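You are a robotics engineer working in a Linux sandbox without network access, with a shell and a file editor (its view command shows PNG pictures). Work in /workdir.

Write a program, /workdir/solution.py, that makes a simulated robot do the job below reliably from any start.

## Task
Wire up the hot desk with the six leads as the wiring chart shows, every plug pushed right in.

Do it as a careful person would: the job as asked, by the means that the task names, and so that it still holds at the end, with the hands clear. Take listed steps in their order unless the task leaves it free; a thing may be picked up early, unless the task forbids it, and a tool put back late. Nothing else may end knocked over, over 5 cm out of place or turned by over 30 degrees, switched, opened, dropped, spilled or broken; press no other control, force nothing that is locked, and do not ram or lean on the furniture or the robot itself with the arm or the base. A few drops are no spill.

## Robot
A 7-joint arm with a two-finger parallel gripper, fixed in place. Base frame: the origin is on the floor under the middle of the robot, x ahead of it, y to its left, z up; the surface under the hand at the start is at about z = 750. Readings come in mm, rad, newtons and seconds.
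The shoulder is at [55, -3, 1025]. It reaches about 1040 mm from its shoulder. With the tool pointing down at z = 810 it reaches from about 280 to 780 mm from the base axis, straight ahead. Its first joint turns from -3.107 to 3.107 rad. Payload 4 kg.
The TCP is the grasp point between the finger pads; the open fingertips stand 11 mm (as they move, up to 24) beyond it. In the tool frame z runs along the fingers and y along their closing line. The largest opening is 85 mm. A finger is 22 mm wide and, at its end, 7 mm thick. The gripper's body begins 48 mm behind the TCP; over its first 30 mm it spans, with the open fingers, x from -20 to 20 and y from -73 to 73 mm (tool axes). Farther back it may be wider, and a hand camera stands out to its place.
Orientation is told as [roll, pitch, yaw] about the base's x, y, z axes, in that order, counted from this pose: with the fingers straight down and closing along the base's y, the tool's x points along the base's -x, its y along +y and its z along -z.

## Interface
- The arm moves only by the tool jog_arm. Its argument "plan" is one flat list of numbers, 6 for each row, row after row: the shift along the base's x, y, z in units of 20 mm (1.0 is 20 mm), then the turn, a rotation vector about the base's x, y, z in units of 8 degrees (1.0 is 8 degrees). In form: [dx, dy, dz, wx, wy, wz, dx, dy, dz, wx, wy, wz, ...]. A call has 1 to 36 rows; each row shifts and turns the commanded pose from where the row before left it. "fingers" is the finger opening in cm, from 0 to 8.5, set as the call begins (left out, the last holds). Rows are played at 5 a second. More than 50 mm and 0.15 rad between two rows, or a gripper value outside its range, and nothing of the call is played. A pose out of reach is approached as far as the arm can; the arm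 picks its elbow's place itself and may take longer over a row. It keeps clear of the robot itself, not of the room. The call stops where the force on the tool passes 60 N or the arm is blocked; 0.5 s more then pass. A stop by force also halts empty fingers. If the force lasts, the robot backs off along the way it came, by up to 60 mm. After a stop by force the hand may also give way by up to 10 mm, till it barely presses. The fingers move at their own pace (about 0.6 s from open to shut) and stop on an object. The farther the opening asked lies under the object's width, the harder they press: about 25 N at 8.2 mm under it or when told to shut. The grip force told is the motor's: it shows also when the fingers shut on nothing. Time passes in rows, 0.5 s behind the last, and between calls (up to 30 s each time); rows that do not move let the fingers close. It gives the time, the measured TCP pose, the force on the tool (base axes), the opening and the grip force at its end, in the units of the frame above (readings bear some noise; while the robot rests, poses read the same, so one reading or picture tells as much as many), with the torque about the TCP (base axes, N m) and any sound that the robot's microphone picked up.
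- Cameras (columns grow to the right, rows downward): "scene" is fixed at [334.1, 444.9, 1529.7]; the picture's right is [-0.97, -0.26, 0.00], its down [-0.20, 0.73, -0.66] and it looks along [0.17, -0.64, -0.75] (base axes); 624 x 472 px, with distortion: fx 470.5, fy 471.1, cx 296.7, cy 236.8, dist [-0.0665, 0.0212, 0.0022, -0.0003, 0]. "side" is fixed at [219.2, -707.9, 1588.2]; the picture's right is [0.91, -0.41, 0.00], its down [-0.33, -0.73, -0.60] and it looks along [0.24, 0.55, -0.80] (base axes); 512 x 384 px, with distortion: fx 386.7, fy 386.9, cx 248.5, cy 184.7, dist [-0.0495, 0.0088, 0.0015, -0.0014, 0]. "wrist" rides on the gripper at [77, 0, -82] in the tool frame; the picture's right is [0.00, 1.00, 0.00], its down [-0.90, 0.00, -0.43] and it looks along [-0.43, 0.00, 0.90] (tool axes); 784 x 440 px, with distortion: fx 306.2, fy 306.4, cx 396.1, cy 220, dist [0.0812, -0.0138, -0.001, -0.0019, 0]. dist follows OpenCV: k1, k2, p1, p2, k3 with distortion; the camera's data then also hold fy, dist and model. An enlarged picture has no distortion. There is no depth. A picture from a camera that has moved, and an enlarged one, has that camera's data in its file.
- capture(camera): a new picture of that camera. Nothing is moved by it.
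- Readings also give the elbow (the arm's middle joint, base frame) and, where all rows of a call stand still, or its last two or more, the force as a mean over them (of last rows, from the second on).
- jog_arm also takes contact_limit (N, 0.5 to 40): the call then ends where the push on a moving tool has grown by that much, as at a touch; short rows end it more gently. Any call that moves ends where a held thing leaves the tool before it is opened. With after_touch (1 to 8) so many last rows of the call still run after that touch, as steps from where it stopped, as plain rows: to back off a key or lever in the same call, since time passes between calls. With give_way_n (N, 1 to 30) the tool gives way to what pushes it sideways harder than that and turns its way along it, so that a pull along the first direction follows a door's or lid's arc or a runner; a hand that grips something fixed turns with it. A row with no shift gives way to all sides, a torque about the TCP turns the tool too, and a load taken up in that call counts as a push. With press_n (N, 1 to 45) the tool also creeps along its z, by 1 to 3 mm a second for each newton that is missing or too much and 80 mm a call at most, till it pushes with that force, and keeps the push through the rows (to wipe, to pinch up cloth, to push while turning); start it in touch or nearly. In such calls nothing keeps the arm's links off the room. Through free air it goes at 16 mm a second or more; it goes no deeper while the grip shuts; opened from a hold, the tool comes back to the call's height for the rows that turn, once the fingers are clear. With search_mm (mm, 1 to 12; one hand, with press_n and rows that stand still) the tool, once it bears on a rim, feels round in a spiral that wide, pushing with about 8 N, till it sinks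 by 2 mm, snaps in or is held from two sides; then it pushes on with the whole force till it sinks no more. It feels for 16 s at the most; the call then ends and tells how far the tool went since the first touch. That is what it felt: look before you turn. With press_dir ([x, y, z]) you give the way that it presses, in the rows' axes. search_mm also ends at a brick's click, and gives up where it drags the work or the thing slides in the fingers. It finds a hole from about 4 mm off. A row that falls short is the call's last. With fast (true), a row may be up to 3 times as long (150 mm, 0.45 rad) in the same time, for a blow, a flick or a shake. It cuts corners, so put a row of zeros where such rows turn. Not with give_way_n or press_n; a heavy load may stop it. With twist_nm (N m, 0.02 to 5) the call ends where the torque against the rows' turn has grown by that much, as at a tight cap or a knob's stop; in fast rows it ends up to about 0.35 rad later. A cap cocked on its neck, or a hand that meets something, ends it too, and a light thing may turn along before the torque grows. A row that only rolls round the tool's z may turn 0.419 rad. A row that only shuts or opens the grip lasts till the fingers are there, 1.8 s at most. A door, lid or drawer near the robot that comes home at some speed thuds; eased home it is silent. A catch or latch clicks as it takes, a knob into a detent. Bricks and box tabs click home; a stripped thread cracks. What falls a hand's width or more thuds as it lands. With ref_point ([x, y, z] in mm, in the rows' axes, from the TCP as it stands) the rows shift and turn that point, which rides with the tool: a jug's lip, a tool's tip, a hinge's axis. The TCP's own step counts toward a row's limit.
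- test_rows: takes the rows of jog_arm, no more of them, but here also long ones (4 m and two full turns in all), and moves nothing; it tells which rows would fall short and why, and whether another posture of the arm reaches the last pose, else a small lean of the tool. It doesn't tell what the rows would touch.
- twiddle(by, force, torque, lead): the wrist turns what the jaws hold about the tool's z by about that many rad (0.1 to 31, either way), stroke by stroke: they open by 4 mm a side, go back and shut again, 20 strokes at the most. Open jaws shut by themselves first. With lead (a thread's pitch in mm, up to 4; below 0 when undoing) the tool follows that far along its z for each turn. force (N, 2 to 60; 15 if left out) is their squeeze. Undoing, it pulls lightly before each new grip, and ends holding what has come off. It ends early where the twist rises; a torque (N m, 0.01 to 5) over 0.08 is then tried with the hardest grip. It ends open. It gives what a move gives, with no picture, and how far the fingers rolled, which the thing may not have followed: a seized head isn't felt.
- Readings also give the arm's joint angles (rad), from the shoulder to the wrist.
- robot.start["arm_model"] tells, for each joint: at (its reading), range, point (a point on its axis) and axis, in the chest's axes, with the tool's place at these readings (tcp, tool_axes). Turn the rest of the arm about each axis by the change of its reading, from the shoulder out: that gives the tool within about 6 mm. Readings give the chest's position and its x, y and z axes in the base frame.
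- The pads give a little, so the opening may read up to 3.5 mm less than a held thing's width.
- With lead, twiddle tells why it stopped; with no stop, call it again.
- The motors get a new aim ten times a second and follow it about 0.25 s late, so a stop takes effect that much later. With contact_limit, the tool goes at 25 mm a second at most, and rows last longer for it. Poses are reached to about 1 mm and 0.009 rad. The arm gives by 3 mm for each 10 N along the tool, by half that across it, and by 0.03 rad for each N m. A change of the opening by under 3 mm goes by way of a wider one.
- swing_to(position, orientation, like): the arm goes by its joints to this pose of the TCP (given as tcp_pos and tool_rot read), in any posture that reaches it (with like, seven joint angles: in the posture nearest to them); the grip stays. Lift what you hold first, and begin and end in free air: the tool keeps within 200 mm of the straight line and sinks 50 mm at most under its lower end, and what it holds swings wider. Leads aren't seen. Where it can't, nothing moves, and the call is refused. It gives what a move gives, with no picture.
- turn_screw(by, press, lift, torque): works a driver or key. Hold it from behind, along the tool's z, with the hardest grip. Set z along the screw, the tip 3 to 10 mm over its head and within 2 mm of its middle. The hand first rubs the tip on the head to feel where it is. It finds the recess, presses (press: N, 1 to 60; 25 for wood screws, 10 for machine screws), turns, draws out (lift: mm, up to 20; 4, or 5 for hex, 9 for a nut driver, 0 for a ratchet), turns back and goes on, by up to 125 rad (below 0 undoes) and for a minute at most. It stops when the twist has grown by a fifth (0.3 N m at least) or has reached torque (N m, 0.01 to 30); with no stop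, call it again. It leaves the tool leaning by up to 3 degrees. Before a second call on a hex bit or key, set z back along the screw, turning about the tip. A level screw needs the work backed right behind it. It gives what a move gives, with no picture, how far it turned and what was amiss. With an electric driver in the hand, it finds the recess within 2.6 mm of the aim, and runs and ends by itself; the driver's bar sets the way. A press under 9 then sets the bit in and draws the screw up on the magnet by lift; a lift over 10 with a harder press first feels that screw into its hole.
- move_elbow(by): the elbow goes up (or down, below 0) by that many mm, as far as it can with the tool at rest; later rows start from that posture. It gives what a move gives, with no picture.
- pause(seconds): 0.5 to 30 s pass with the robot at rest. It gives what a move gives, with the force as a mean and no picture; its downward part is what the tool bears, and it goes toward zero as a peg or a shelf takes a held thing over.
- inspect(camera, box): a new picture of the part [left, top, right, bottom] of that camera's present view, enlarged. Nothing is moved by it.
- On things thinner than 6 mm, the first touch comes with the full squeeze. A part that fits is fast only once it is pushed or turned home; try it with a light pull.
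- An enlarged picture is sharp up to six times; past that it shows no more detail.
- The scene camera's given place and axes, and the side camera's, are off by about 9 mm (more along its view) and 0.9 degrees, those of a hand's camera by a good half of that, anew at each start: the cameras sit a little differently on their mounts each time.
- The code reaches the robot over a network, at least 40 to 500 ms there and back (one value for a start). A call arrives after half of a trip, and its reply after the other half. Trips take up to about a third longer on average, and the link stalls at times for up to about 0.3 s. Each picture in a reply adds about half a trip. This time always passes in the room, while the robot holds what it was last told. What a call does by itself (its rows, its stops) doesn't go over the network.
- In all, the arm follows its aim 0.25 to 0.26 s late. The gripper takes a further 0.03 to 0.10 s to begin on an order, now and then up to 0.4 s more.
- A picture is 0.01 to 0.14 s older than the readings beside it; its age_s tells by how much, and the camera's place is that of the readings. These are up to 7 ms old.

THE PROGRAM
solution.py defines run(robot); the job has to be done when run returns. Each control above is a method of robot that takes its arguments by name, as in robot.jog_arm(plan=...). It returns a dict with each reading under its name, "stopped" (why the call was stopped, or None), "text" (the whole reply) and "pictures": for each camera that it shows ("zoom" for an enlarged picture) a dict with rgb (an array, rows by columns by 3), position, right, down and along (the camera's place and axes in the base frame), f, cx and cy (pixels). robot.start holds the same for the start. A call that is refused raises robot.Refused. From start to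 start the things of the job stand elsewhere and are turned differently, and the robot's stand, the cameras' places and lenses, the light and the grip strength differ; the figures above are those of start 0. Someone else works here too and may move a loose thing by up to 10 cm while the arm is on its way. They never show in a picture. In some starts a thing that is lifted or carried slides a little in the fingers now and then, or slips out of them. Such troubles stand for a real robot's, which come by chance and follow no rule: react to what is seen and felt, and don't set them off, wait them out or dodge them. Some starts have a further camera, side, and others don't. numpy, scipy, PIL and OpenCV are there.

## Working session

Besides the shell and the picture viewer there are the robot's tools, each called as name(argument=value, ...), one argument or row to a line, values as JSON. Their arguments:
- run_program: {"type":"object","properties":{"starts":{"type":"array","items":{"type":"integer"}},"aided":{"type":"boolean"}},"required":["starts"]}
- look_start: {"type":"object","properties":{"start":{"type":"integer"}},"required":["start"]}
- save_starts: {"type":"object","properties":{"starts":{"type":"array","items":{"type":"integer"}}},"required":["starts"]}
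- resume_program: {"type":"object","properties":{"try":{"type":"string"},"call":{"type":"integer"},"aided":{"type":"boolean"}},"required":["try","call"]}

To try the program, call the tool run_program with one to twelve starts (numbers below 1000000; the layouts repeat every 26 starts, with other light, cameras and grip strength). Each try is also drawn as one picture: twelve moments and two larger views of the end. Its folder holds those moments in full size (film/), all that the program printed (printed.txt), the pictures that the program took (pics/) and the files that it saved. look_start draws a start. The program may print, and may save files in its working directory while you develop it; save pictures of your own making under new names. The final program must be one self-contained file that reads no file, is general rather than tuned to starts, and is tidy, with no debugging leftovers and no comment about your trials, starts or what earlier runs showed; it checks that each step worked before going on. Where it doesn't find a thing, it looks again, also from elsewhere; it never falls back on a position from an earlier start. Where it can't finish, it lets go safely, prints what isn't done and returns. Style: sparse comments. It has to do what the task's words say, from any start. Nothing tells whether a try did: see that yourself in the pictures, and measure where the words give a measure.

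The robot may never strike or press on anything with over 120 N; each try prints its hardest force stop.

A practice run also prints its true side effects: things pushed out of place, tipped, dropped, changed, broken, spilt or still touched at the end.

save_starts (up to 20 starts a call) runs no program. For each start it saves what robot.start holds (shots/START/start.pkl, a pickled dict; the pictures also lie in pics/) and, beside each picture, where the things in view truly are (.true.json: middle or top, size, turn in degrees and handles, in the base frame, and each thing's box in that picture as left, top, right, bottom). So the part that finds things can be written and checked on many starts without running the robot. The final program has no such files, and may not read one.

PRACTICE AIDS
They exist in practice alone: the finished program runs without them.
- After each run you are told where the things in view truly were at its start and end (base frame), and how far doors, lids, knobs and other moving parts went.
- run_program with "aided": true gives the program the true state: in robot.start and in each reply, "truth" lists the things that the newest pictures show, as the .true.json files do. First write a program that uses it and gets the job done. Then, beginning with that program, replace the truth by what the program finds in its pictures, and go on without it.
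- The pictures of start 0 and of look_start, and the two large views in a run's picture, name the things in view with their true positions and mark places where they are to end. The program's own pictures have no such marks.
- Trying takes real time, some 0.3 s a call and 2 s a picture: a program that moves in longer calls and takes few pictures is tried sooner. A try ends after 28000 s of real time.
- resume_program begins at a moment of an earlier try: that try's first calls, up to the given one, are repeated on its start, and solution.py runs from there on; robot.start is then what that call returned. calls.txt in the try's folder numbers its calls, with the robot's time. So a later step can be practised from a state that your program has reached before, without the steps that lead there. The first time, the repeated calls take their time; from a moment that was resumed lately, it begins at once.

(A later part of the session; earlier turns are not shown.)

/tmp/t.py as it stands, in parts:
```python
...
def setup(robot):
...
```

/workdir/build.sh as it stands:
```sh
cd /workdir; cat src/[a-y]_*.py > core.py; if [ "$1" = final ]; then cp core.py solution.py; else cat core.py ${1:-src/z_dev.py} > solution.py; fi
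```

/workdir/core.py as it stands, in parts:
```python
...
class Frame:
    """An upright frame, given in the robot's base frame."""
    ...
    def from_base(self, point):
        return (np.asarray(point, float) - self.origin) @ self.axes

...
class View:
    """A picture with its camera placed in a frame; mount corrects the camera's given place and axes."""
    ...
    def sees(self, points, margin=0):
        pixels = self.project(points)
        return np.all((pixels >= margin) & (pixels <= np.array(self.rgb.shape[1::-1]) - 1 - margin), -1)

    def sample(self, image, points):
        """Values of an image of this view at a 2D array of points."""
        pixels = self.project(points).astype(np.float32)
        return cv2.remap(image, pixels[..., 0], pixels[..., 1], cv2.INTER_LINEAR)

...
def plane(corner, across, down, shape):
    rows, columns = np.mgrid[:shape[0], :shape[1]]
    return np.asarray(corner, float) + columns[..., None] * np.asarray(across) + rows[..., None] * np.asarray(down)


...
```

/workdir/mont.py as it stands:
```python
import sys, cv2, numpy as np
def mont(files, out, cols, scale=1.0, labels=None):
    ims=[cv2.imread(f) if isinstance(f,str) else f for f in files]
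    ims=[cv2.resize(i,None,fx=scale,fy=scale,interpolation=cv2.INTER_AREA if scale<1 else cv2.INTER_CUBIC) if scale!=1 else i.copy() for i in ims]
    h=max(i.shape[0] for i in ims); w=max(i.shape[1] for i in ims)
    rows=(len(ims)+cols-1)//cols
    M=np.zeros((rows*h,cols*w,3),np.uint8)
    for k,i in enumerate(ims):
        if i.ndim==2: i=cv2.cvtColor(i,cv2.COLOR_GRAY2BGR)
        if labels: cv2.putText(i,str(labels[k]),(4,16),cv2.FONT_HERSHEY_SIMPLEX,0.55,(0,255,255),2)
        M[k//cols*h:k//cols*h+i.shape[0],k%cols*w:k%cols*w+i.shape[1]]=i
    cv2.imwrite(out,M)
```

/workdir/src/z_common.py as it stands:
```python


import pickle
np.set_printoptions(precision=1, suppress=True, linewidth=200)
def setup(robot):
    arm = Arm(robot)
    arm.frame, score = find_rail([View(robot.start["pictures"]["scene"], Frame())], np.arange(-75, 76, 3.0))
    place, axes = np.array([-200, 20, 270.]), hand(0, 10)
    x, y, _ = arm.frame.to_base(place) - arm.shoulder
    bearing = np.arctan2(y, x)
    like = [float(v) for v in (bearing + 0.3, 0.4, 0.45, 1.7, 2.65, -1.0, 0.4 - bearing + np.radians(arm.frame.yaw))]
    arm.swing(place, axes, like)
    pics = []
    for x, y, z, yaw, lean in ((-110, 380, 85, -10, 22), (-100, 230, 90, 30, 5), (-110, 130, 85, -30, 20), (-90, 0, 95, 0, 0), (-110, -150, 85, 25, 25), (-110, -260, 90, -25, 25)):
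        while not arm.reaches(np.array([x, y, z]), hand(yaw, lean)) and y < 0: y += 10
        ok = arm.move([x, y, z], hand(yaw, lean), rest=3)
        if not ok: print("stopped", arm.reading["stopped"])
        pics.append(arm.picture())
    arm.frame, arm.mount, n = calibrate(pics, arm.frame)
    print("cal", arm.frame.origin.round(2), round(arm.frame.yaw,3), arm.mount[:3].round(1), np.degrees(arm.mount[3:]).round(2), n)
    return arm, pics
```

run_program(
  starts=[4,5,8,10,13,17,19,20,23,24],
  aided=true,
)

```text
start 4: the program ran to its end; ended at 49 s after 21 calls; force stops 0; side effects: none; picture: runs/013_start4/film.png
truly, at the start (base frame, mm): black lead middle [223.0, 470.0, 753.0]; black plug middle [317.0, 555.0, 756.0], turned -67.0 degrees; black plug middle [343.0, 496.0, 756.0], turned -67.0 degrees; blue lead middle [284.0, 288.0, 753.0]; blue plug middle [389.0, 364.0, 756.0], turned -69.0 degrees; blue plug middle [413.0, 304.0, 756.0], turned -69.0 degrees; yellow lead middle [156.0, 342.0, 753.0]; yellow plug middle [145.0, 472.0, 756.0], turned -9.0 degrees; yellow plug middle [208.0, 461.0, 756.0], turned -9.0 degrees; white lead middle [589.0, 5.0, 752.0]; white plug middle [649.0, 118.0, 755.0], turned -42.0 degrees; white plug middle [696.0, 75.0, 755.0], turned -42.0 degrees; green lead middle [415.0, 225.0, 752.0]; green plug middle [530.0, 289.0, 755.0], turned -75.0 degrees; green plug middle [546.0, 227.0, 755.0], turned -75.0 degrees; red lead middle [579.0, 121.0, 753.0]
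truly, at the end (base frame, mm): black lead middle [223.0, 470.0, 753.0]; black plug middle [317.0, 555.0, 756.0], turned -67.0 degrees; black plug middle [343.0, 496.0, 756.0], turned -67.0 degrees; blue lead middle [284.0, 288.0, 753.0]; blue plug middle [389.0, 364.0, 756.0], turned -69.0 degrees; blue plug middle [413.0, 304.0, 756.0], turned -69.0 degrees; yellow lead middle [156.0, 342.0, 753.0]; yellow plug middle [145.0, 472.0, 756.0], turned -9.0 degrees; yellow plug middle [208.0, 461.0, 756.0], turned -9.0 degrees; white lead middle [589.0, 5.0, 752.0]; white plug middle [649.0, 118.0, 755.0], turned -42.0 degrees; white plug middle [696.0, 75.0, 755.0], turned -42.0 degrees; green lead middle [415.0, 225.0, 752.0]; green plug middle [530.0, 289.0, 755.0], turned -75.0 degrees; green plug middle [546.0, 227.0, 755.0], turned -75.0 degrees; red lead middle [579.0, 121.0, 753.0]
cal [552.5 376.2 750. ] 45.017 [ 2.5  1.1 -8.7] [0.2 0.4 0.6] 19

start 5: the program ran to its end; ended at 50 s after 21 calls; force stops 0; side effects: none; picture: runs/013_start5/film.png
truly, at the start (base frame, mm): black lead middle [379.0, -219.0, 752.0]; black plug middle [505.0, -244.0, 756.0], turned -116.0 degrees; black plug middle [478.0, -302.0, 756.0], turned -116.0 degrees; blue lead middle [264.0, -354.0, 754.0]; blue plug middle [359.0, -409.0, 756.0], turned -113.0 degrees; blue plug middle [334.0, -469.0, 756.0], turned -113.0 degrees; yellow lead middle [497.0, -139.0, 753.0]; yellow plug middle [620.0, -179.0, 756.0], turned -123.0 degrees; yellow plug middle [586.0, -233.0, 756.0], turned -123.0 degrees; white lead middle [-117.0, -599.0, 752.0]; white plug middle [11.0, -609.0, 755.0], turned -109.0 degrees; white plug middle [-10.0, -669.0,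 755.0], turned -109.0 degrees; green lead middle [178.0, -311.0, 752.0]; green plug middle [274.0, -398.0, 755.0], turned -148.0 degrees; green plug middle [225.0, -434.0, 755.0], turned -145.0 degrees; red lead middle [12.0, -422.0, 753.0]
truly, at the end (base frame, mm): black lead middle [379.0, -219.0, 752.0]; black plug middle [505.0, -244.0, 756.0], turned -116.0 degrees; black plug middle [478.0, -302.0, 756.0], turned -116.0 degrees; blue lead middle [264.0, -354.0, 754.0]; blue plug middle [359.0, -409.0, 756.0], turned -113.0 degrees; blue plug middle [334.0, -469.0, 756.0], turned -113.0 degrees; yellow lead middle [497.0, -139.0, 753.0]; yellow plug middle [620.0, -179.0, 756.0], turned -123.0 degrees; yellow plug middle [586.0, -233.0, 756.0], turned -123.0 degrees; white lead middle [-117.0, -599.0, 752.0]; white plug middle [11.0, -609.0, 755.0], turned -109.0 degrees; white plug middle [-10.0, -669.0, 755.0], turned -109.0 degrees; green lead middle [178.0, -311.0, 752.0]; green plug middle [274.0, -398.0, 755.0], turned -148.0 degrees; green plug middle [225.0, -434.0, 755.0], turned -145.0 degrees; red lead middle [12.0, -422.0, 753.0]
cal [ 341.1 -517.3  749.8] -44.988 [ 4.3 -2.2 -2.6] [ 0.1 -0.2  0. ] 20

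start 8: the program ran to its end; ended at 50 s after 21 calls; force stops 0; side effects: none; picture: runs/013_start8/film.png
truly, at the start (base frame, mm): black lead middle [460.0, -70.0, 752.0]; black plug middle [551.0, 21.0, 756.0], turned -59.0 degrees; black plug middle [584.0, -35.0, 756.0], turned -59.0 degrees; blue lead middle [323.0, -273.0, 753.0]; blue plug middle [439.0, -209.0, 756.0], turned -74.0 degrees; blue plug middle [451.0, -273.0, 756.0], turned -75.0 degrees; yellow lead middle [280.0, 81.0, 752.0]; yellow plug middle [385.0, 159.0, 756.0], turned -68.0 degrees; yellow plug middle [409.0, 100.0, 756.0], turned -68.0 degrees; white lead middle [298.0, -474.0, 752.0]; white plug middle [416.0, -420.0, 756.0], turned -78.0 degrees; white plug middle [425.0, -484.0, 755.0], turned -80.0 degrees; green lead middle [418.0, -210.0, 752.0]; green plug middle [529.0, -141.0, 755.0], turned -72.0 degrees; green plug middle [548.0, -202.0, 755.0], turned -72.0 degrees; red lead middle [407.0, -399.0, 753.0]
truly, at the end (base frame, mm): black lead middle [460.0, -70.0, 752.0]; black plug middle [551.0, 21.0, 756.0], turned -59.0 degrees; black plug middle [584.0, -35.0, 756.0], turned -59.0 degrees; blue lead middle [323.0, -273.0, 753.0]; blue plug middle [439.0, -209.0, 756.0], turned -74.0 degrees; blue plug middle [451.0, -273.0, 756.0], turned -75.0 degrees; yellow lead middle [280.0, 81.0, 752.0]; yellow plug middle [385.0, 159.0, 756.0], turned -68.0 degrees; yellow plug middle [409.0, 100.0, 756.0], turned -68.0 degrees; white lead middle [298.0, -474.0, 752.0]; white plug middle [416.0, -420.0, 756.0], turned -78.0 degrees; white plug middle [425.0, -484.0, 755.0], turned -80.0 degrees; green lead middle [418.0, -210.0, 752.0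]; green plug middle [529.0, -141.0, 755.0], turned -72.0 degrees; green plug middle [548.0, -202.0, 755.0], turned -72.0 degrees; red lead middle [407.0, -399.0, 753.0]
cal [ 606.5 -224.8  749.9] 0.005 [0.8 0.4 8.5] [-0.1 -0.5 -0.3] 17

start 10: the program ran to its end; ended at 50 s after 21 calls; force stops 0; side effects: none; picture: runs/013_start10/film.png
truly, at the start (base frame, mm): black lead middle [403.0, -53.0, 752.0]; black plug middle [515.0, 11.0, 756.0], turned -74.0 degrees; black plug middle [529.0, -43.0, 756.0], turned -73.0 degrees; blue lead middle [432.0, -75.0, 756.0]; blue plug middle [558.0, -99.0, 757.0], turned -113.0 degrees; blue plug middle [537.0, -152.0, 756.0], turned -112.0 degrees; yellow lead middle [397.0, 266.0, 753.0]; yellow plug middle [527.0, 267.0, 756.0], turned -104.0 degrees; yellow plug middle [512.0, 205.0, 756.0], turned -104.0 degrees; white lead middle [312.0, -443.0, 752.0]; white plug middle [438.0, -465.0, 755.0], turned -114.0 degrees; white plug middle [412.0, -523.0, 755.0], turned -114.0 degrees; green lead middle [439.0, -222.0, 752.0]; green plug middle [567.0, -199.0, 755.0], turned -94.0 degrees; green plug middle [563.0, -263.0, 755.0], turned -94.0 degrees; red lead middle [384.0, -300.0, 753.0]
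truly, at the end (base frame, mm): black lead middle [403.0, -53.0, 752.0]; black plug middle [515.0, 11.0, 756.0], turned -74.0 degrees; black plug middle [529.0, -43.0, 756.0], turned -73.0 degrees; blue lead middle [432.0, -75.0, 756.0]; blue plug middle [558.0, -99.0, 757.0], turned -113.0 degrees; blue plug middle [537.0, -152.0, 756.0], turned -112.0 degrees; yellow lead middle [397.0, 266.0, 753.0]; yellow plug middle [527.0, 267.0, 756.0], turned -104.0 degrees; yellow plug middle [512.0, 205.0, 756.0], turned -104.0 degrees; white lead middle [312.0, -443.0, 752.0]; white plug middle [438.0, -465.0, 755.0], turned -114.0 degrees; white plug middle [412.0, -523.0, 755.0], turned -114.0 degrees; green lead middle [439.0, -222.0, 752.0]; green plug middle [567.0, -199.0, 755.0], turned -94.0 degrees; green plug middle [563.0, -263.0, 755.0], turned -94.0 degrees; red lead middle [384.0, -300.0, 753.0]
cal [ 607.2 -175.2  749.9] -0.028 [-1.7  6.5 -5.9] [-0.3  0.2 -0.4] 20

start 13: the program ran to its end; ended at 49 s after 21 calls; force stops 0; side effects: none; picture: runs/013_start13/film.png
truly, at the start (base frame, mm): black lead middle [340.0, 296.0, 752.0]; black plug middle [379.0, 416.0, 756.0], turned -28.0 degrees; black plug middle [435.0, 386.0, 756.0], turned -35.0 degrees; blue lead middle [383.0, 202.0, 754.0]; blue plug middle [458.0, 311.0, 756.0], turned -47.0 degrees; blue plug middle [496.0, 260.0, 756.0], turned -48.0 degrees; yellow lead middle [100.0, 606.0, 753.0]; yellow plug middle [218.0, 659.0, 756.0], turned -80.0 degrees; yellow plug middle [229.0, 596.0, 756.0], turned -80.0 degrees; white lead middle [559.0, -79.0, 751.0]; white plug middle [596.0, 44.0, 755.0], turned -31.0 degrees; white plug middle [651.0, 11.0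, 755.0], turned -31.0 degrees; green lead middle [460.0, 246.0, 752.0]; green plug middle [555.0, 335.0, 755.0], turned -61.0 degrees; green plug middle [587.0, 279.0, 755.0], turned -61.0 degrees; red lead middle [568.0, 87.0, 753.0]
truly, at the end (base frame, mm): black lead middle [340.0, 296.0, 752.0]; black plug middle [379.0, 416.0, 756.0], turned -28.0 degrees; black plug middle [435.0, 386.0, 756.0], turned -35.0 degrees; blue lead middle [383.0, 202.0, 754.0]; blue plug middle [458.0, 311.0, 756.0], turned -47.0 degrees; blue plug middle [496.0, 260.0, 756.0], turned -48.0 degrees; yellow lead middle [100.0, 606.0, 753.0]; yellow plug middle [218.0, 659.0, 756.0], turned -80.0 degrees; yellow plug middle [229.0, 596.0, 756.0], turned -80.0 degrees; white lead middle [559.0, -79.0, 751.0]; white plug middle [596.0, 44.0, 755.0], turned -31.0 degrees; white plug middle [651.0, 11.0, 755.0], turned -31.0 degrees; green lead middle [460.0, 246.0, 752.0]; green plug middle [555.0, 335.0, 755.0], turned -61.0 degrees; green plug middle [587.0, 279.0, 755.0], turned -61.0 degrees; red lead middle [568.0, 87.0, 753.0]
cal [552.3 376.4 749.8] 45.05 [5.5 1.4 2.4] [ 0.3 -0.1  0.2] 18

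start 17: the program ran to its end; ended at 42 s after 21 calls; force stops 0; side effects: none; picture: runs/013_start17/film.png
truly, at the start (base frame, mm): black lead middle [295.0, -117.0, 752.0]; black plug middle [390.0, -203.0, 756.0], turned -146.0 degrees; black plug middle [337.0, -238.0, 756.0], turned -146.0 degrees; blue lead middle [215.0, -272.0, 753.0]; blue plug middle [339.0, -309.0, 756.0], turned -121.0 degrees; blue plug middle [306.0, -364.0, 756.0], turned -121.0 degrees; yellow lead middle [358.0, -154.0, 754.0]; yellow plug middle [467.0, -224.0, 756.0], turned -137.0 degrees; yellow plug middle [420.0, -268.0, 756.0], turned -137.0 degrees; white lead middle [-149.0, -544.0, 752.0]; white plug middle [-25.0, -579.0, 755.0], turned -120.0 degrees; white plug middle [-57.0, -634.0, 755.0], turned -120.0 degrees; green lead middle [130.0, -400.0, 752.0]; green plug middle [261.0, -404.0, 755.0], turned -106.0 degrees; green plug middle [243.0, -466.0, 755.0], turned -106.0 degrees; red lead middle [76.0, -473.0, 754.0]
truly, at the end (base frame, mm): black lead middle [295.0, -117.0, 752.0]; black plug middle [390.0, -203.0, 756.0], turned -146.0 degrees; black plug middle [337.0, -238.0, 756.0], turned -146.0 degrees; blue lead middle [215.0, -272.0, 753.0]; blue plug middle [339.0, -309.0, 756.0], turned -121.0 degrees; blue plug middle [306.0, -364.0, 756.0], turned -121.0 degrees; yellow lead middle [358.0, -154.0, 754.0]; yellow plug middle [467.0, -224.0, 756.0], turned -137.0 degrees; yellow plug middle [420.0, -268.0, 756.0], turned -137.0 degrees; white lead middle [-149.0, -544.0, 752.0]; white plug middle [-25.0, -579.0, 755.0], turned -120.0 degrees; white plug middle [-57.0, -634.0, 755.0], turned -120.0 degrees; green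 lead middle [130.0, -400.0, 752.0]; green plug middle [261.0, -404.0, 755.0], turned -106.0 degrees; green plug middle [243.0, -466.0, 755.0], turned -106.0 degrees; red lead middle [76.0, -473.0, 754.0]
cal [ 305.7 -481.7  750. ] -44.918 [ 0.  -4.2  1.5] [-0.3  0.2  0.6] 19

start 19: the program ran to its end; ended at 47 s after 21 calls; force stops 0; side effects: none; picture: runs/013_start19/film.png
truly, at the start (base frame, mm): black lead middle [228.0, 263.0, 752.0]; black plug middle [335.0, 335.0, 756.0], turned -70.0 degrees; black plug middle [356.0, 275.0, 756.0], turned -70.0 degrees; blue lead middle [357.0, 213.0, 753.0]; blue plug middle [436.0, 316.0, 756.0], turned -52.0 degrees; blue plug middle [476.0, 266.0, 756.0], turned -52.0 degrees; yellow lead middle [120.0, 421.0, 753.0]; yellow plug middle [223.0, 501.0, 756.0], turned -67.0 degrees; yellow plug middle [248.0, 442.0, 756.0], turned -67.0 degrees; white lead middle [660.0, -19.0, 752.0]; white plug middle [753.0, 70.0, 755.0], turned -59.0 degrees; white plug middle [784.0, 14.0, 755.0], turned -61.0 degrees; green lead middle [524.0, 176.0, 752.0]; green plug middle [628.0, 255.0, 755.0], turned -67.0 degrees; green plug middle [654.0, 196.0, 755.0], turned -67.0 degrees; red lead middle [578.0, -11.0, 754.0]
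truly, at the end (base frame, mm): black lead middle [228.0, 263.0, 752.0]; black plug middle [335.0, 335.0, 756.0], turned -70.0 degrees; black plug middle [356.0, 275.0, 756.0], turned -70.0 degrees; blue lead middle [357.0, 213.0, 753.0]; blue plug middle [436.0, 316.0, 756.0], turned -52.0 degrees; blue plug middle [476.0, 266.0, 756.0], turned -52.0 degrees; yellow lead middle [120.0, 421.0, 753.0]; yellow plug middle [223.0, 501.0, 756.0], turned -67.0 degrees; yellow plug middle [248.0, 442.0, 756.0], turned -67.0 degrees; white lead middle [660.0, -19.0, 752.0]; white plug middle [753.0, 70.0, 755.0], turned -59.0 degrees; white plug middle [784.0, 14.0, 755.0], turned -61.0 degrees; green lead middle [524.0, 176.0, 752.0]; green plug middle [628.0, 255.0, 755.0], turned -67.0 degrees; green plug middle [654.0, 196.0, 755.0], turned -67.0 degrees; red lead middle [578.0, -11.0, 754.0]
cal [622.8 306.2 749.9] 45.011 [ 1.1 -2.4 -5.9] [ 0.3  0.1 -0. ] 17

start 20: the program ran to its end; ended at 53 s after 21 calls; force stops 0; side effects: none; picture: runs/013_start20/film.png
truly, at the start (base frame, mm): black lead middle [347.0, 365.0, 752.0]; black plug middle [428.0, 458.0, 756.0], turned -48.0 degrees; black plug middle [470.0, 410.0, 756.0], turned -48.0 degrees; blue lead middle [346.0, 245.0, 754.0]; blue plug middle [414.0, 356.0, 756.0], turned -45.0 degrees; blue plug middle [458.0, 309.0, 757.0], turned -47.0 degrees; yellow lead middle [140.0, 503.0, 753.0]; yellow plug middle [206.0, 615.0, 756.0], turned -45.0 degrees; yellow plug middle [251.0, 570.0, 756.0], turned -45.0 degrees; white lead middle [567.0, -4.0, 752.0]; white plug middle [635.0, 106.0, 755.0], turned -46.0 degrees; white plug middle [679.0, 59.0, 755.0], turned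 -46.0 degrees; green lead middle [413.0, 237.0, 752.0]; green plug middle [525.0, 305.0, 755.0], turned -73.0 degrees; green plug middle [544.0, 244.0, 755.0], turned -73.0 degrees; red lead middle [568.0, 99.0, 753.0]
truly, at the end (base frame, mm): black lead middle [347.0, 365.0, 752.0]; black plug middle [428.0, 458.0, 756.0], turned -48.0 degrees; black plug middle [470.0, 410.0, 756.0], turned -48.0 degrees; blue lead middle [346.0, 245.0, 754.0]; blue plug middle [414.0, 356.0, 756.0], turned -45.0 degrees; blue plug middle [458.0, 309.0, 757.0], turned -47.0 degrees; yellow lead middle [140.0, 503.0, 753.0]; yellow plug middle [206.0, 615.0, 756.0], turned -45.0 degrees; yellow plug middle [251.0, 570.0, 756.0], turned -45.0 degrees; white lead middle [567.0, -4.0, 752.0]; white plug middle [635.0, 106.0, 755.0], turned -46.0 degrees; white plug middle [679.0, 59.0, 755.0], turned -46.0 degrees; green lead middle [413.0, 237.0, 752.0]; green plug middle [525.0, 305.0, 755.0], turned -73.0 degrees; green plug middle [544.0, 244.0, 755.0], turned -73.0 degrees; red lead middle [568.0, 99.0, 753.0]
cal [553.1 375.8 750. ] 45.031 [-1.7  5.1  3.4] [-0.1 -0.1  0.3] 20

start 23: the program ran to its end; ended at 52 s after 21 calls; force stops 0; side effects: none; picture: runs/013_start23/film.png
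truly, at the start (base frame, mm): black lead middle [269.0, 426.0, 752.0]; black plug middle [368.0, 508.0, 756.0], turned -65.0 degrees; black plug middle [395.0, 450.0, 756.0], turned -65.0 degrees; blue lead middle [376.0, 152.0, 753.0]; blue plug middle [434.0, 268.0, 756.0], turned -41.0 degrees; blue plug middle [483.0, 226.0, 756.0], turned -41.0 degrees; yellow lead middle [146.0, 561.0, 753.0]; yellow plug middle [229.0, 660.0, 756.0], turned -54.0 degrees; yellow plug middle [267.0, 608.0, 756.0], turned -54.0 degrees; white lead middle [620.0, 74.0, 752.0]; white plug middle [720.0, 154.0, 755.0], turned -66.0 degrees; white plug middle [746.0, 96.0, 755.0], turned -66.0 degrees; green lead middle [492.0, 203.0, 754.0]; green plug middle [464.0, 335.0, 755.0], turned -13.0 degrees; green plug middle [526.0, 320.0, 755.0], turned -13.0 degrees; red lead middle [538.0, 148.0, 753.0]
truly, at the end (base frame, mm): black lead middle [269.0, 426.0, 752.0]; black plug middle [368.0, 508.0, 756.0], turned -65.0 degrees; black plug middle [395.0, 450.0, 756.0], turned -65.0 degrees; blue lead middle [376.0, 152.0, 753.0]; blue plug middle [434.0, 268.0, 756.0], turned -41.0 degrees; blue plug middle [483.0, 226.0, 756.0], turned -41.0 degrees; yellow lead middle [146.0, 561.0, 753.0]; yellow plug middle [229.0, 660.0, 756.0], turned -54.0 degrees; yellow plug middle [267.0, 608.0, 756.0], turned -54.0 degrees; white lead middle [620.0, 74.0, 752.0]; white plug middle [720.0, 154.0, 755.0], turned -66.0 degrees; white plug middle [746.0, 96.0, 755.0], turned -66.0 degrees; green lead middle [492.0, 203.0, 754.0]; green plug middle [464.0, 335.0, 755.0], turned -13.0 degrees; green plug middle [526.0, 320.0, 755.0], turned -13.0 degrees; red lead middle [538.0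, 148.0, 753.0]
cal [553.3 376.1 749.9] 45.023 [-7.7  1.   4.1] [-0.2 -0.2 -0.4] 17

start 24: the program ran to its end; ended at 45 s after 21 calls; force stops 0; side effects: none; picture: runs/013_start24/film.png
truly, at the start (base frame, mm): black lead middle [221.0, 256.0, 751.0]; black plug middle [285.0, 368.0, 756.0], turned -44.0 degrees; black plug middle [330.0, 324.0, 756.0], turned -44.0 degrees; blue lead middle [397.0, 266.0, 753.0]; blue plug middle [484.0, 363.0, 756.0], turned -56.0 degrees; blue plug middle [520.0, 309.0, 756.0], turned -56.0 degrees; yellow lead middle [97.0, 376.0, 752.0]; yellow plug middle [169.0, 484.0, 756.0], turned -48.0 degrees; yellow plug middle [212.0, 437.0, 756.0], turned -48.0 degrees; white lead middle [629.0, -40.0, 752.0]; white plug middle [699.0, 68.0, 755.0], turned -47.0 degrees; white plug middle [742.0, 21.0, 755.0], turned -47.0 degrees; green lead middle [521.0, 134.0, 752.0]; green plug middle [554.0, 260.0, 755.0], turned -28.0 degrees; green plug middle [610.0, 230.0, 755.0], turned -32.0 degrees; red lead middle [564.0, 83.0, 754.0]
truly, at the end (base frame, mm): black lead middle [221.0, 256.0, 751.0]; black plug middle [285.0, 368.0, 756.0], turned -44.0 degrees; black plug middle [330.0, 324.0, 756.0], turned -44.0 degrees; blue lead middle [397.0, 266.0, 753.0]; blue plug middle [484.0, 363.0, 756.0], turned -56.0 degrees; blue plug middle [520.0, 309.0, 756.0], turned -56.0 degrees; yellow lead middle [97.0, 376.0, 752.0]; yellow plug middle [169.0, 484.0, 756.0], turned -48.0 degrees; yellow plug middle [212.0, 437.0, 756.0], turned -48.0 degrees; white lead middle [629.0, -40.0, 752.0]; white plug middle [699.0, 68.0, 755.0], turned -47.0 degrees; white plug middle [742.0, 21.0,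 755.0], turned -47.0 degrees; green lead middle [521.0, 134.0, 752.0]; green plug middle [554.0, 260.0, 755.0], turned -28.0 degrees; green plug middle [610.0, 230.0, 755.0], turned -32.0 degrees; red lead middle [564.0, 83.0, 754.0]
cal [587.4 341.8 749.9] 45.001 [ 0.1 -4.2 -7.3] [ 0.1 -0.2 -0.4] 21
```

```bash
cd /workdir && cat > dv.py <<'E'
import core
from core import *
import pickle,time,glob,json
from mont import mont
np.set_printoptions(precision=1,suppress=True,linewidth=200)
def bgr(a): return np.ascontiguousarray(a[...,::-1])
def load(d):
    L=pickle.load(open(d+'/log.pkl','rb')); L['F']=Frame(*L['frame']); return L
def top(views,z=5,x0=30,x1=-340,y0=520,y1=-480,cell=1.0):
    P=plane([x0,y0,z],[0,-cell,0],[-cell,0,0],(int((x0-x1)/cell),int((y0-y1)/cell)))
    ims=np.array([v.sample(v.rgb,P) for v in views])
    d=np.array([np.where(v.sees(P),np.abs(P[...,1]-v.eye[1]),1e6) for v in views])
    k=d.argmin(0)
    return np.take_along_axis(ims,k[None,...,None],0)[0]
E
cat > t5.py <<'E'
from dv import *
ims=[];lab=[]
for d in sorted(glob.glob('runs/013_*')):
    L=load(d); V=[View(p,L['F'],L['mount']) for p in L['survey']]
    ims.append(bgr(top(V))); lab.append(d[9:])
mont(ims,'v/top.png',2,0.9,lab)
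E
python3 t5.py
```

```text
(no output)
```

View /workdir/v/top.png

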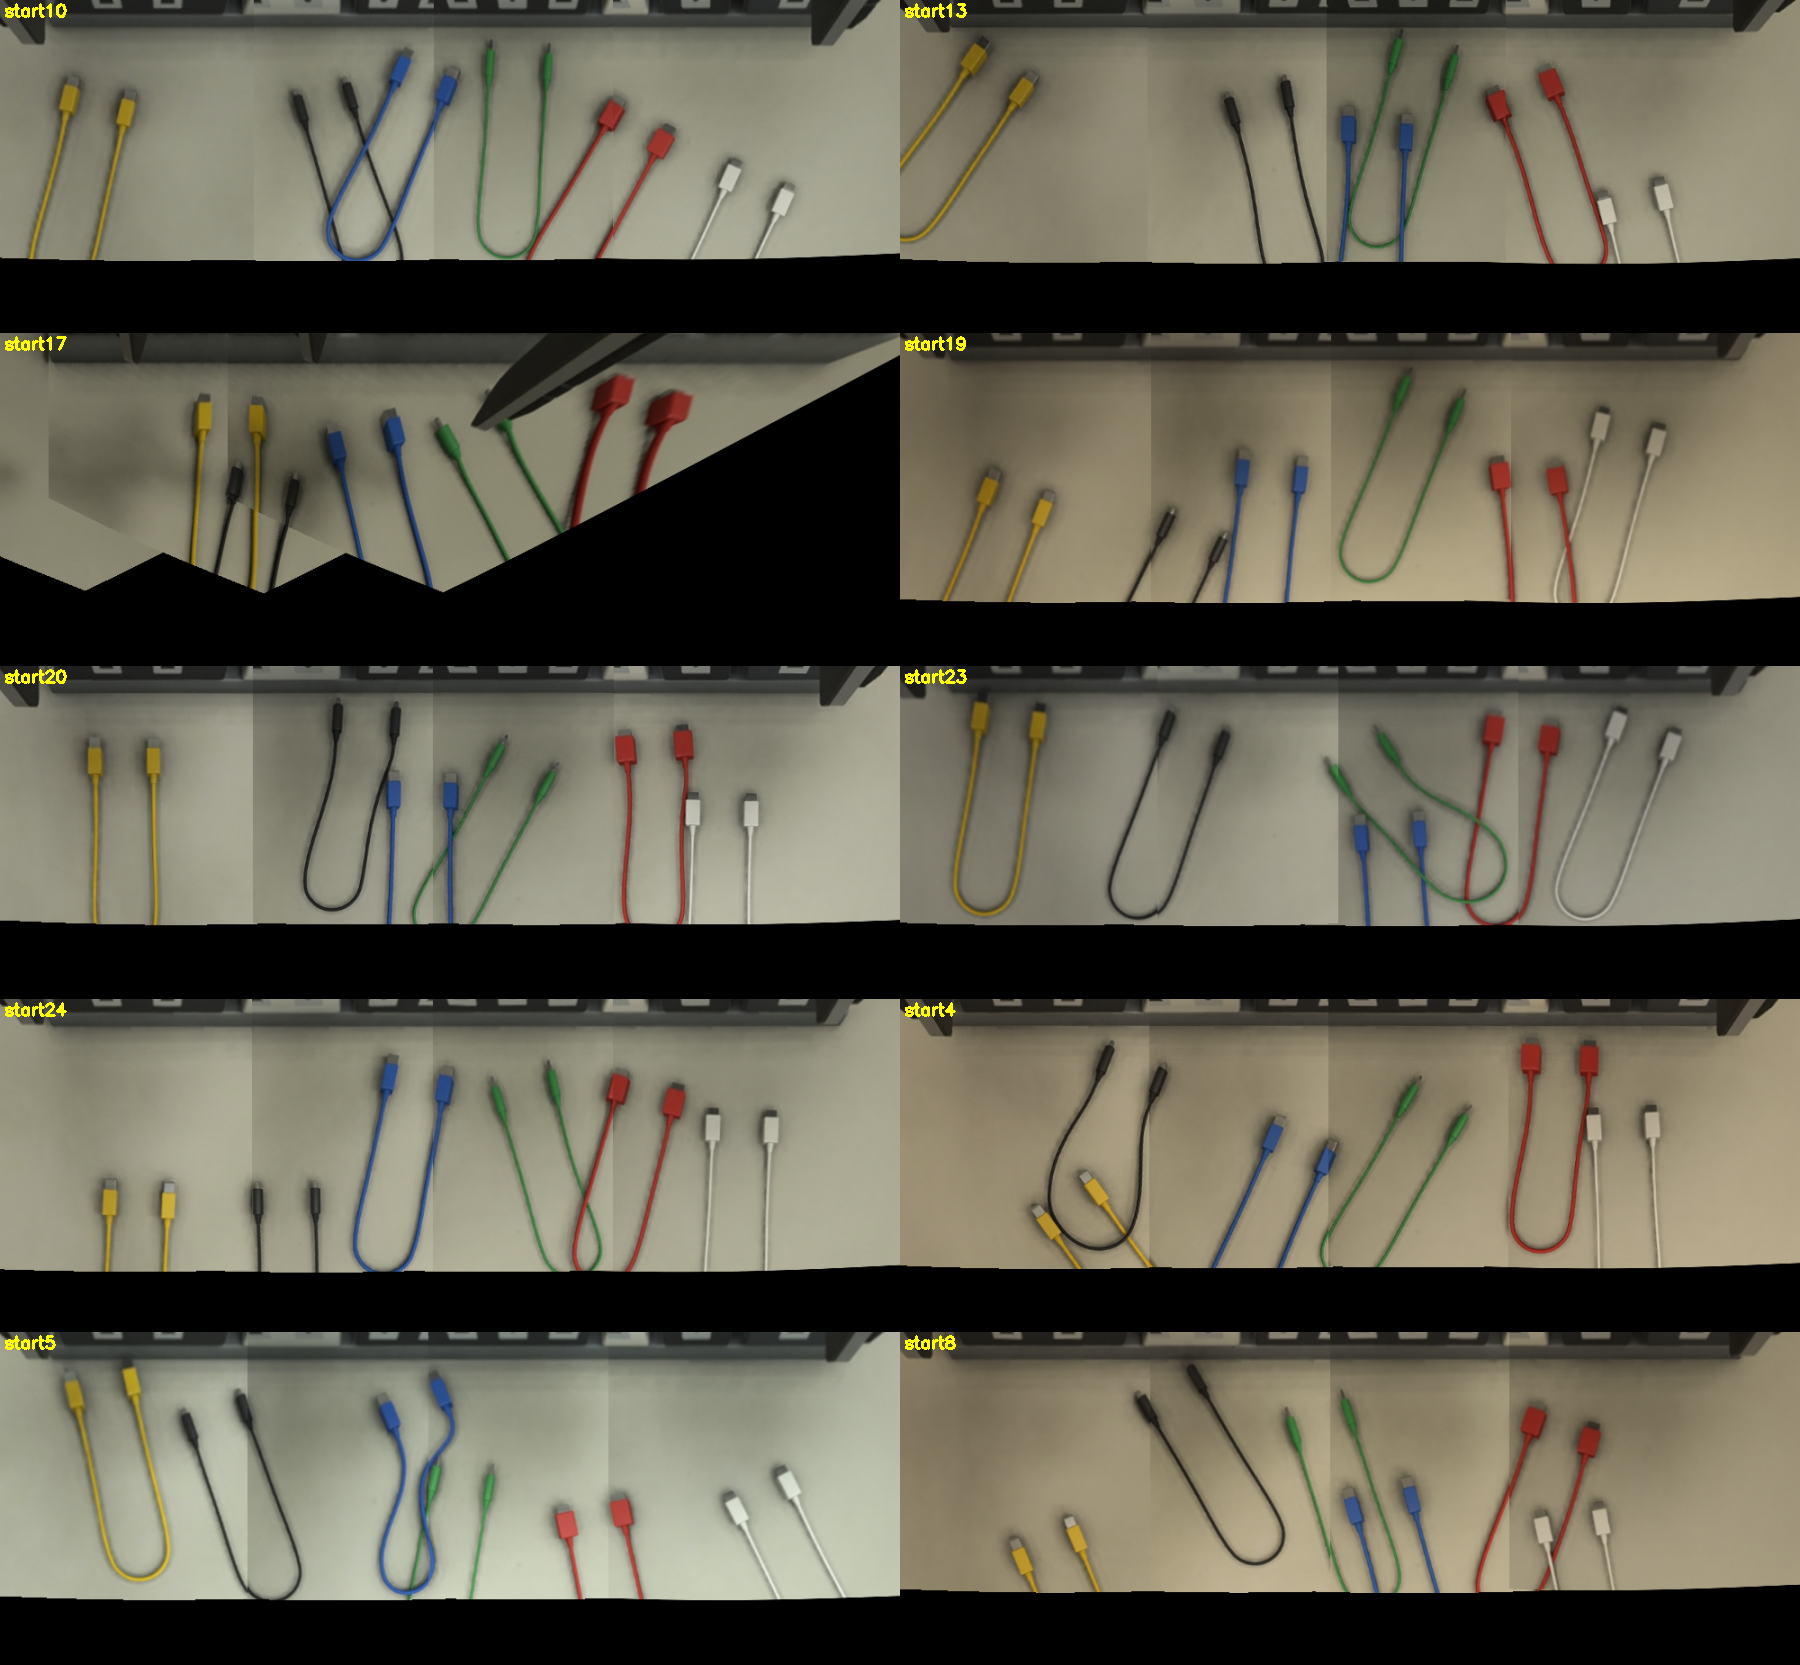

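```bash
cd /workdir && cut -c1-260 runs/013_start17/calls.txt; python3 - <<'E'
from dv import *
L=load('runs/013_start17')
for p in L['cal']+L['survey']:
    v=View(p,L['F']); print(v.eye,v.axes[:,2].round(2))
E
```

```text
1 12.4 s swing_to
2 17.1 s jog_arm
3 17.1 s capture
4 19.8 s jog_arm
5 19.9 s capture
6 23.0 s jog_arm
7 23.1 s capture
8 24.7 s jog_arm
9 24.8 s capture
10 25.6 s jog_arm
11 25.7 s capture
12 26.6 s jog_arm
13 26.6 s capture
14 34.2 s jog_arm
15 34.2 s capture
16 36.7 s jog_arm
17 36.8 s capture
18 39.0 s jog_arm
19 39.1 s capture
20 41.6 s jog_arm
21 41.7 s capture
[-223.   433.2  128.6] [ 0.7 -0.1 -0.7]
[-193.9  221.1  163.7] [ 0.5  0.2 -0.9]
[-218.3  214.   133.9] [ 0.6 -0.4 -0.7]
[-216.4  167.   146.7] [ 0.6 -0.3 -0.8]
[-215.7  167.1  146.3] [ 0.6 -0.3 -0.8]
[-214.5  167.8  146.6] [ 0.6 -0.3 -0.8]
[-215.4  166.9  148.6] [ 0.6 -0.3 -0.8]
[-216.5  366.5  149.1] [ 0.6 -0.3 -0.8]
[-213.8  564.8  149. ] [ 0.6 -0.3 -0.8]
[-213.6  765.6  148.8] [ 0.6 -0.3 -0.8]
```

```bash
cd /workdir && cat > /tmp/tail.py <<'E'
def run(robot):
    j = robot.jog_arm
    def jog(**k):
        r = j(**k); print(np.round(r["joint angles"], 2).tolist(), r["elbow"], r["text"][:300].replace("\n", " | ")); return r
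    robot.jog_arm = jog
    print(robot.start["arm_model"]["range"], robot.start["joint angles"], robot.start["tcp_pos"])
    arm, pics = setup(robot)
E
cat src/z_common.py /tmp/tail.py > /tmp/t.py; bash build.sh /tmp/t.py; cat kin.py
```

```text
from dev import *
d=pickle.load(open('shots/0/start.pkl','rb'))
M=d['arm_model']; chest=np.array(d['chest position'])
def ori(yaw,tilt=0): return Rot.from_euler('xyz',[0,-np.radians(tilt),np.radians(yaw)]).as_matrix()@R0
def fk(q):
    R=np.eye(3); t=np.zeros(3); pts=[]
    for a,p,ax,qq in zip(M['at'],M['point'],M['axis'],q):
        p=np.array(p); ax=np.array(ax); pts.append(R@p+t+chest)
        r=Rot.from_rotvec(ax/np.linalg.norm(ax)*(qq-a)).as_matrix()
        t=t+R@(p-r@p); R=R@r
    return R@M['tcp']+t+chest,R@np.array(M['tool_axes']).T,pts
if __name__=='__main__':
    for i in (1,5,6,13,21):
        s=pickle.load(open(f'shots/{i}/start.pkl','rb'))
        p,R,pts=fk(s['joint angles']); print(p-s['tcp_pos'],Rot.from_matrix(R@R0.T).as_rotvec(),pts[3],s['elbow'])
    print(fk(np.zeros(7)))
    def ik(p,R,j3,q0):
        def f(x):
            q=np.r_[x[:2],j3,x[2:]]; a,b,_=fk(q)
            return np.r_[(a-p)/300,Rot.from_matrix(b@R.T).as_rotvec()]
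        r=least_squares(f,np.delete(q0,2)); return np.r_[r.x[:2],j3,r.x[2:]]
    for p in ([590,170,810],[590,-225,810],[590,-575,810],[380,0,775],[450,-600,775]):
        for j3 in (-0.8,0,0.8):
            q=ik(np.array(p),ori(0,15),j3,np.array([np.arctan2(p[1],p[0]),0.7,0,1.6,0,0.7,3.14]))
            print(p,q,fk(q)[2][3])
```

run_program(
  starts=[17],
)

```text
start 17: the program ran to its end; ended at 27 s after 13 calls; force stops 0; side effects: none; picture: runs/014_start17/film.png
truly, at the start (base frame, mm): black lead middle [295.0, -117.0, 752.0]; black plug middle [390.0, -203.0, 756.0], turned -146.0 degrees; black plug middle [337.0, -238.0, 756.0], turned -146.0 degrees; blue lead middle [215.0, -272.0, 753.0]; blue plug middle [339.0, -309.0, 756.0], turned -121.0 degrees; blue plug middle [306.0, -364.0, 756.0], turned -121.0 degrees; yellow lead middle [358.0, -154.0, 754.0]; yellow plug middle [467.0, -224.0, 756.0], turned -137.0 degrees; yellow plug middle [420.0, -268.0, 756.0], turned -137.0 degrees; white lead middle [-149.0, -544.0, 752.0]; white plug middle [-25.0, -579.0, 755.0], turned -120.0 degrees; white plug middle [-57.0, -634.0, 755.0], turned -120.0 degrees; green lead middle [130.0, -400.0, 752.0]; green plug middle [261.0, -404.0, 755.0], turned -106.0 degrees; green plug middle [243.0, -466.0, 755.0], turned -106.0 degrees; red lead middle [76.0, -473.0, 754.0]
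truly, at the end (base frame, mm): black lead middle [295.0, -117.0, 752.0]; black plug middle [390.0, -203.0, 756.0], turned -146.0 degrees; black plug middle [337.0, -238.0, 756.0], turned -146.0 degrees; blue lead middle [215.0, -272.0, 753.0]; blue plug middle [339.0, -309.0, 756.0], turned -121.0 degrees; blue plug middle [306.0, -364.0, 756.0], turned -121.0 degrees; yellow lead middle [358.0, -154.0, 754.0]; yellow plug middle [467.0, -224.0, 756.0], turned -137.0 degrees; yellow plug middle [420.0, -268.0, 756.0], turned -137.0 degrees; white lead middle [-149.0, -544.0, 752.0]; white plug middle [-25.0, -579.0, 755.0], turned -120.0 degrees; white plug middle [-57.0, -634.0, 755.0], turned -120.0 degrees; green lead middle [130.0, -400.0, 752.0]; green plug middle [261.0, -404.0, 755.0], turned -106.0 degrees; green plug middle [243.0, -466.0, 755.0], turned -106.0 degrees; red lead middle [76.0, -473.0, 754.0]
 [-3.05433, 3.05433]] [-1.454, 0.347, 0.01, 1.457, -0.003, 1.337, -1.677] [110.9, -446.4, 1038.4]
[-2.54, -0.76, -2.13, 2.01, 2.35, -0.49, -0.14] [293.7, 178.7, 1325.1] t: 16.8 | tcp_pos: [508.9, -103.4, 832.8] | tool_rot: [-0.004, -0.386, -0.988] | contact_force: [-0.6, 0.3, -0.4] | mean force: [0.47, 0.21, -0.32] | torque: [-0.02, 0.01, 0.04] | opening: 85.3 | grasp_force: 0.0 | joint angles: [-2.541, -0.764, -2.131, 2.011, 2.347, -0.492, -0.143] | elbow: [293.7, 178.7, 1325.1] | jo
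[-3.06, -0.7, -2.08, 2.0, 2.26, -0.88, 1.17] [331.8, 32.9, 1343.3] t: 19.6 | tcp_pos: [404.5, -213.4, 840.4] | tool_rot: [-0.002, -0.085, -0.291] | contact_force: [0.2, -0.4, 0.1] | mean force: [-0.06, -0.13, 0.36] | torque: [-0.01, 0.01, 0.03] | opening: 85.3 | grasp_force: 0.0 | joint angles: [-3.06, -0.7, -2.084, 2.002, 2.26, -0.881, 1.168] | elbow: [331.8, 32.9, 1343.3] | joints a
[-2.94, -0.8, -1.81, 2.28, 1.86, -0.65, 0.65] [357.3, 78.5, 1314.4] t: 22.7 | tcp_pos: [325.3, -274.0, 834.6] | tool_rot: [-0.003, -0.347, -1.337] | contact_force: [-0.1, -0.6, 0.2] | mean force: [-0.15, -0.05, 0.03] | torque: [0.01, -0.02, -0.02] | opening: 85.3 | grasp_force: 0.2 | joint angles: [-2.937, -0.803, -1.806, 2.281, 1.857, -0.654, 0.646] | elbow: [357.3, 78.5, 1314.4] | jo
[-3.06, -1.08, -1.51, 2.21, 1.8, -1.15, 0.95] [431.7, 40.5, 1217.7] t: 24.5 | tcp_pos: [304.7, -300.8, 838.4] | tool_rot: [-0.023, -0.263, -1.206] | contact_force: [-1.0, -0.4, 0.1] | torque: [0.02, 0.04, 0.0] | opening: 85.3 | grasp_force: 0.1 | joint angles: [-3.06, -1.08, -1.508, 2.211, 1.801, -1.154, 0.953] | elbow: [431.7, 40.5, 1217.7] | out of reach, approached as far as the a
[-3.06, -1.1, -1.49, 2.21, 1.79, -1.18, 0.97] [437.1, 40.4, 1211.0] t: 25.5 | tcp_pos: [305.1, -300.7, 838.5] | tool_rot: [-0.023, -0.264, -1.197] | contact_force: [-0.4, -0.7, 0.3] | torque: [-0.01, -0.03, -0.03] | opening: 85.3 | grasp_force: 0.1 | joint angles: [-3.061, -1.096, -1.492, 2.213, 1.792, -1.176, 0.967] | elbow: [437.1, 40.4, 1211.0] | out of reach, approached as far as
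[-3.06, -1.02, -1.56, 2.21, 1.83, -1.05, 0.89] [421.2, 43.3, 1240.7] t: 26.5 | tcp_pos: [301.2, -303.8, 839.6] | tool_rot: [-0.028, -0.274, -1.244] | contact_force: [-0.2, -0.2, -0.2] | torque: [-0.01, 0.02, -0.01] | opening: 85.3 | grasp_force: 0.1 | joint angles: [-3.056, -1.016, -1.564, 2.213, 1.829, -1.052, 0.89] | elbow: [421.2, 43.3, 1240.7] | out of reach, approached as far as 
cal [ 305.7 -481.7  750. ] -44.91 [-0.2 -4.3  1.6] [-0.3  0.2  0.6] 20
```

```bash
cd /workdir && cat > t6.py <<'E'
from dv import *
res={}
for d in sorted(glob.glob('runs/013_*')):
    if '17' in d: continue
    L=load(d); V=[View(p,L['F'],L['mount']) for p in L['survey']]
    for v,T in zip(V,L['truth']):
        P=plane([-8,v.eye[1]+250,8],[0,-1,0],[-1,0,0],(240,500))
        im=v.sample(v.rgb,P); desk=cv2.medianBlur(im,61).astype(float)
        r=im/np.maximum(desk,1)
        T=T['things'] if isinstance(T,dict) else T
        for t in T:
            if t['name'].endswith('plug') :
                c=L['F'].from_base(t['centre']); i,j=int(-8-c[0]),int(v.eye[1]+250-c[1])
                if 5<i<235 and 120<j<380: res.setdefault(t['name'],[]).append(np.r_[r[i-1:i+2,j-1:j+2].mean((0,1)),desk[i,j]])
        m=(r[...,0]>2.2*r[...,1])&(r[...,0]>2.2*r[...,2]); m=cv2.erode(m.astype(np.uint8),np.ones((7,7)))>0
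        if m.sum()>20: res.setdefault('red',[]).append(np.r_[r[m].mean(0),desk[m].mean(0)])
np.set_printoptions(precision=2)
for k,a in res.items():
    a=np.array(a); print(k,len(a),np.median(a,0),np.percentile(a[:,:3],5,0),np.percentile(a[:,:3],95,0))
E
python3 t6.py; python3 - <<'E'
import sys; sys.path.insert(0,'/workdir')
from dv import *
L=load('/workdir/runs/013_start5'); print(L['truth'][0] if not isinstance(L['truth'][0],dict) else L['truth'][0].keys())
ims=[]
for s,k in ((5,1),(13,0),(20,2),(4,3)):
    L=load(f'/workdir/runs/013_start{s}'); ims.append(bgr(L['survey'][k]['rgb']))
mont(ims,'/workdir/v/s.png',2,1.2)
E
```

```text
white plug 18 [  1.27   1.28   1.35 147.   141.   121.5 ] [1.24 1.25 1.31] [1.33 1.35 1.43]
red 18 [  1.06   0.37   0.34 137.39 125.18 105.29] [1.03 0.34 0.32] [1.1  0.42 0.42]
blue plug 26 [  0.37   0.62   1.18 129.   125.5  113.5 ] [0.32 0.58 1.13] [0.42 0.66 1.25]
green plug 21 [  0.4    0.85   0.5  128.   118.   100.  ] [0.38 0.81 0.49] [0.5  1.01 0.6 ]
black plug 24 [  0.31   0.31   0.34 127.   122.   101.5 ] [0.27 0.27 0.3 ] [0.47 0.48 0.51]
yellow plug 18 [  1.3    1.12   0.31 121.   117.    94.5 ] [1.25 1.07 0.28] [1.43 1.21 0.46]
[{'name': 'black lead', 'centre': [379.0, -219.0, 752.0], 'corners': [[458.0, -292.0, 756.0], [486.0, -234.0, 756.0], [320.0, -163.0, 752.0], [297.0, -202.0, 752.0]], 'top_z': 756.0}, {'name': 'black plug', 'centre': [505.0, -244.0, 756.0], 'size': [12.0, 12.0, 48.0], 'yaw': -116.0, 'tilt': 90, 'foot_top_z': [750.0, 762.0]}, {'name': 'black plug', 'centre': [478.0, -302.0, 756.0], 'size': [12.0, 12.0, 48.0], 'yaw': -116.0, 'tilt': 90, 'foot_top_z': [750.0, 762.0]}, {'name': 'blue lead', 'centre': [264.0, -354.0, 754.0], 'corners': [[337.0, -400.0, 756.0], [225.0, -277.0, 754.0], [199.0, -302.0, 756.0],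 [312.0, -459.0, 756.0]], 'top_z': 757.0}, {'name': 'blue plug', 'centre': [359.0, -409.0, 756.0], 'size': [14.0, 12.0, 51.0], 'yaw': -113.0, 'tilt': 90, 'foot_top_z': [750.0, 762.0]}, {'name': 'blue plug', 'centre': [334.0, -469.0, 756.0], 'size': [14.0, 12.0, 51.0], 'yaw': -113.0, 'tilt': 90, 'foot_top_z': [750.0, 762.0]}, {'name': 'yellow lead', 'centre': [497.0, -139.0, 753.0], 'corners': [[566.0, -221.0, 756.0], [601.0, -167.0, 756.0], [443.0, -76.0, 752.0], [418.0, -116.0, 752.0]], 'top_z': 756.0}, {'name': 'yellow plug', 'centre': [620.0, -179.0, 756.0], 'size': [14.0, 12.0, 51.0], 'yaw': -123.0, 'tilt': 90, 'foot_top_z': [750.0, 762.0]}, {'name': 'yellow plug', 'centre': [586.0, -233.0, 756.0], 'size': [14.0, 12.0, 51.0], 'yaw': -123.0, 'tilt': 90, 'foot_top_z': [750.0, 762.0]}, {'name': 'white lead', 'centre': [-117.0, -599.0, 752.0], 'corners': [[-30.0, -662.0, 755.0], [-10.0, -602.0, 755.0], [-188.0, -553.0, 752.0], [-199.0, -597.0, 752.0]], 'top_z': 755.0}, {'name': 'white plug', 'centre': [11.0, -609.0, 755.0], 'size': [16.0, 10.0, 47.0], 'yaw': -109.0, 'tilt': 90, 'foot_top_z': [750.0, 760.0]}, {'name': 'white plug', 'centre': [-10.0, -669.0, 755.0], 'size': [16.0, 10.0, 47.0], 'yaw': -109.0, 'tilt': 90, 'foot_top_z': [750.0, 760.0]}, {'name': 'green lead', 'centre': [178.0, -311.0, 752.0], 'corners': [[261.0, -378.0, 755.0], [152.0, -234.0, 752.0], [113.0, -261.0, 752.0], [211.0, -414.0, 755.0]], 'top_z': 755.0}, {'name': 'green plug', 'centre': [274.0, -398.0, 755.0], 'size': [10.0, 10.0, 52.0], 'yaw': -148.0, 'tilt': 90, 'foot_top_z': [750.0, 760.0]}, {'name': 'green plug', 'centre': [225.0, -434.0, 755.0], 'size': [10.0, 10.0, 52.0], 'yaw': -145.0, 'tilt': 90, 'foot_top_z': [750.0, 760.0]}, {'name': 'red lead', 'centre': [12.0, -422.0, 753.0], 'corners':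 [[80.0, -505.0, 756.0], [116.0, -452.0, 756.0], [-41.0, -359.0, 751.0], [-67.0, -398.0, 752.0]], 'top_z': 756.0}]
```

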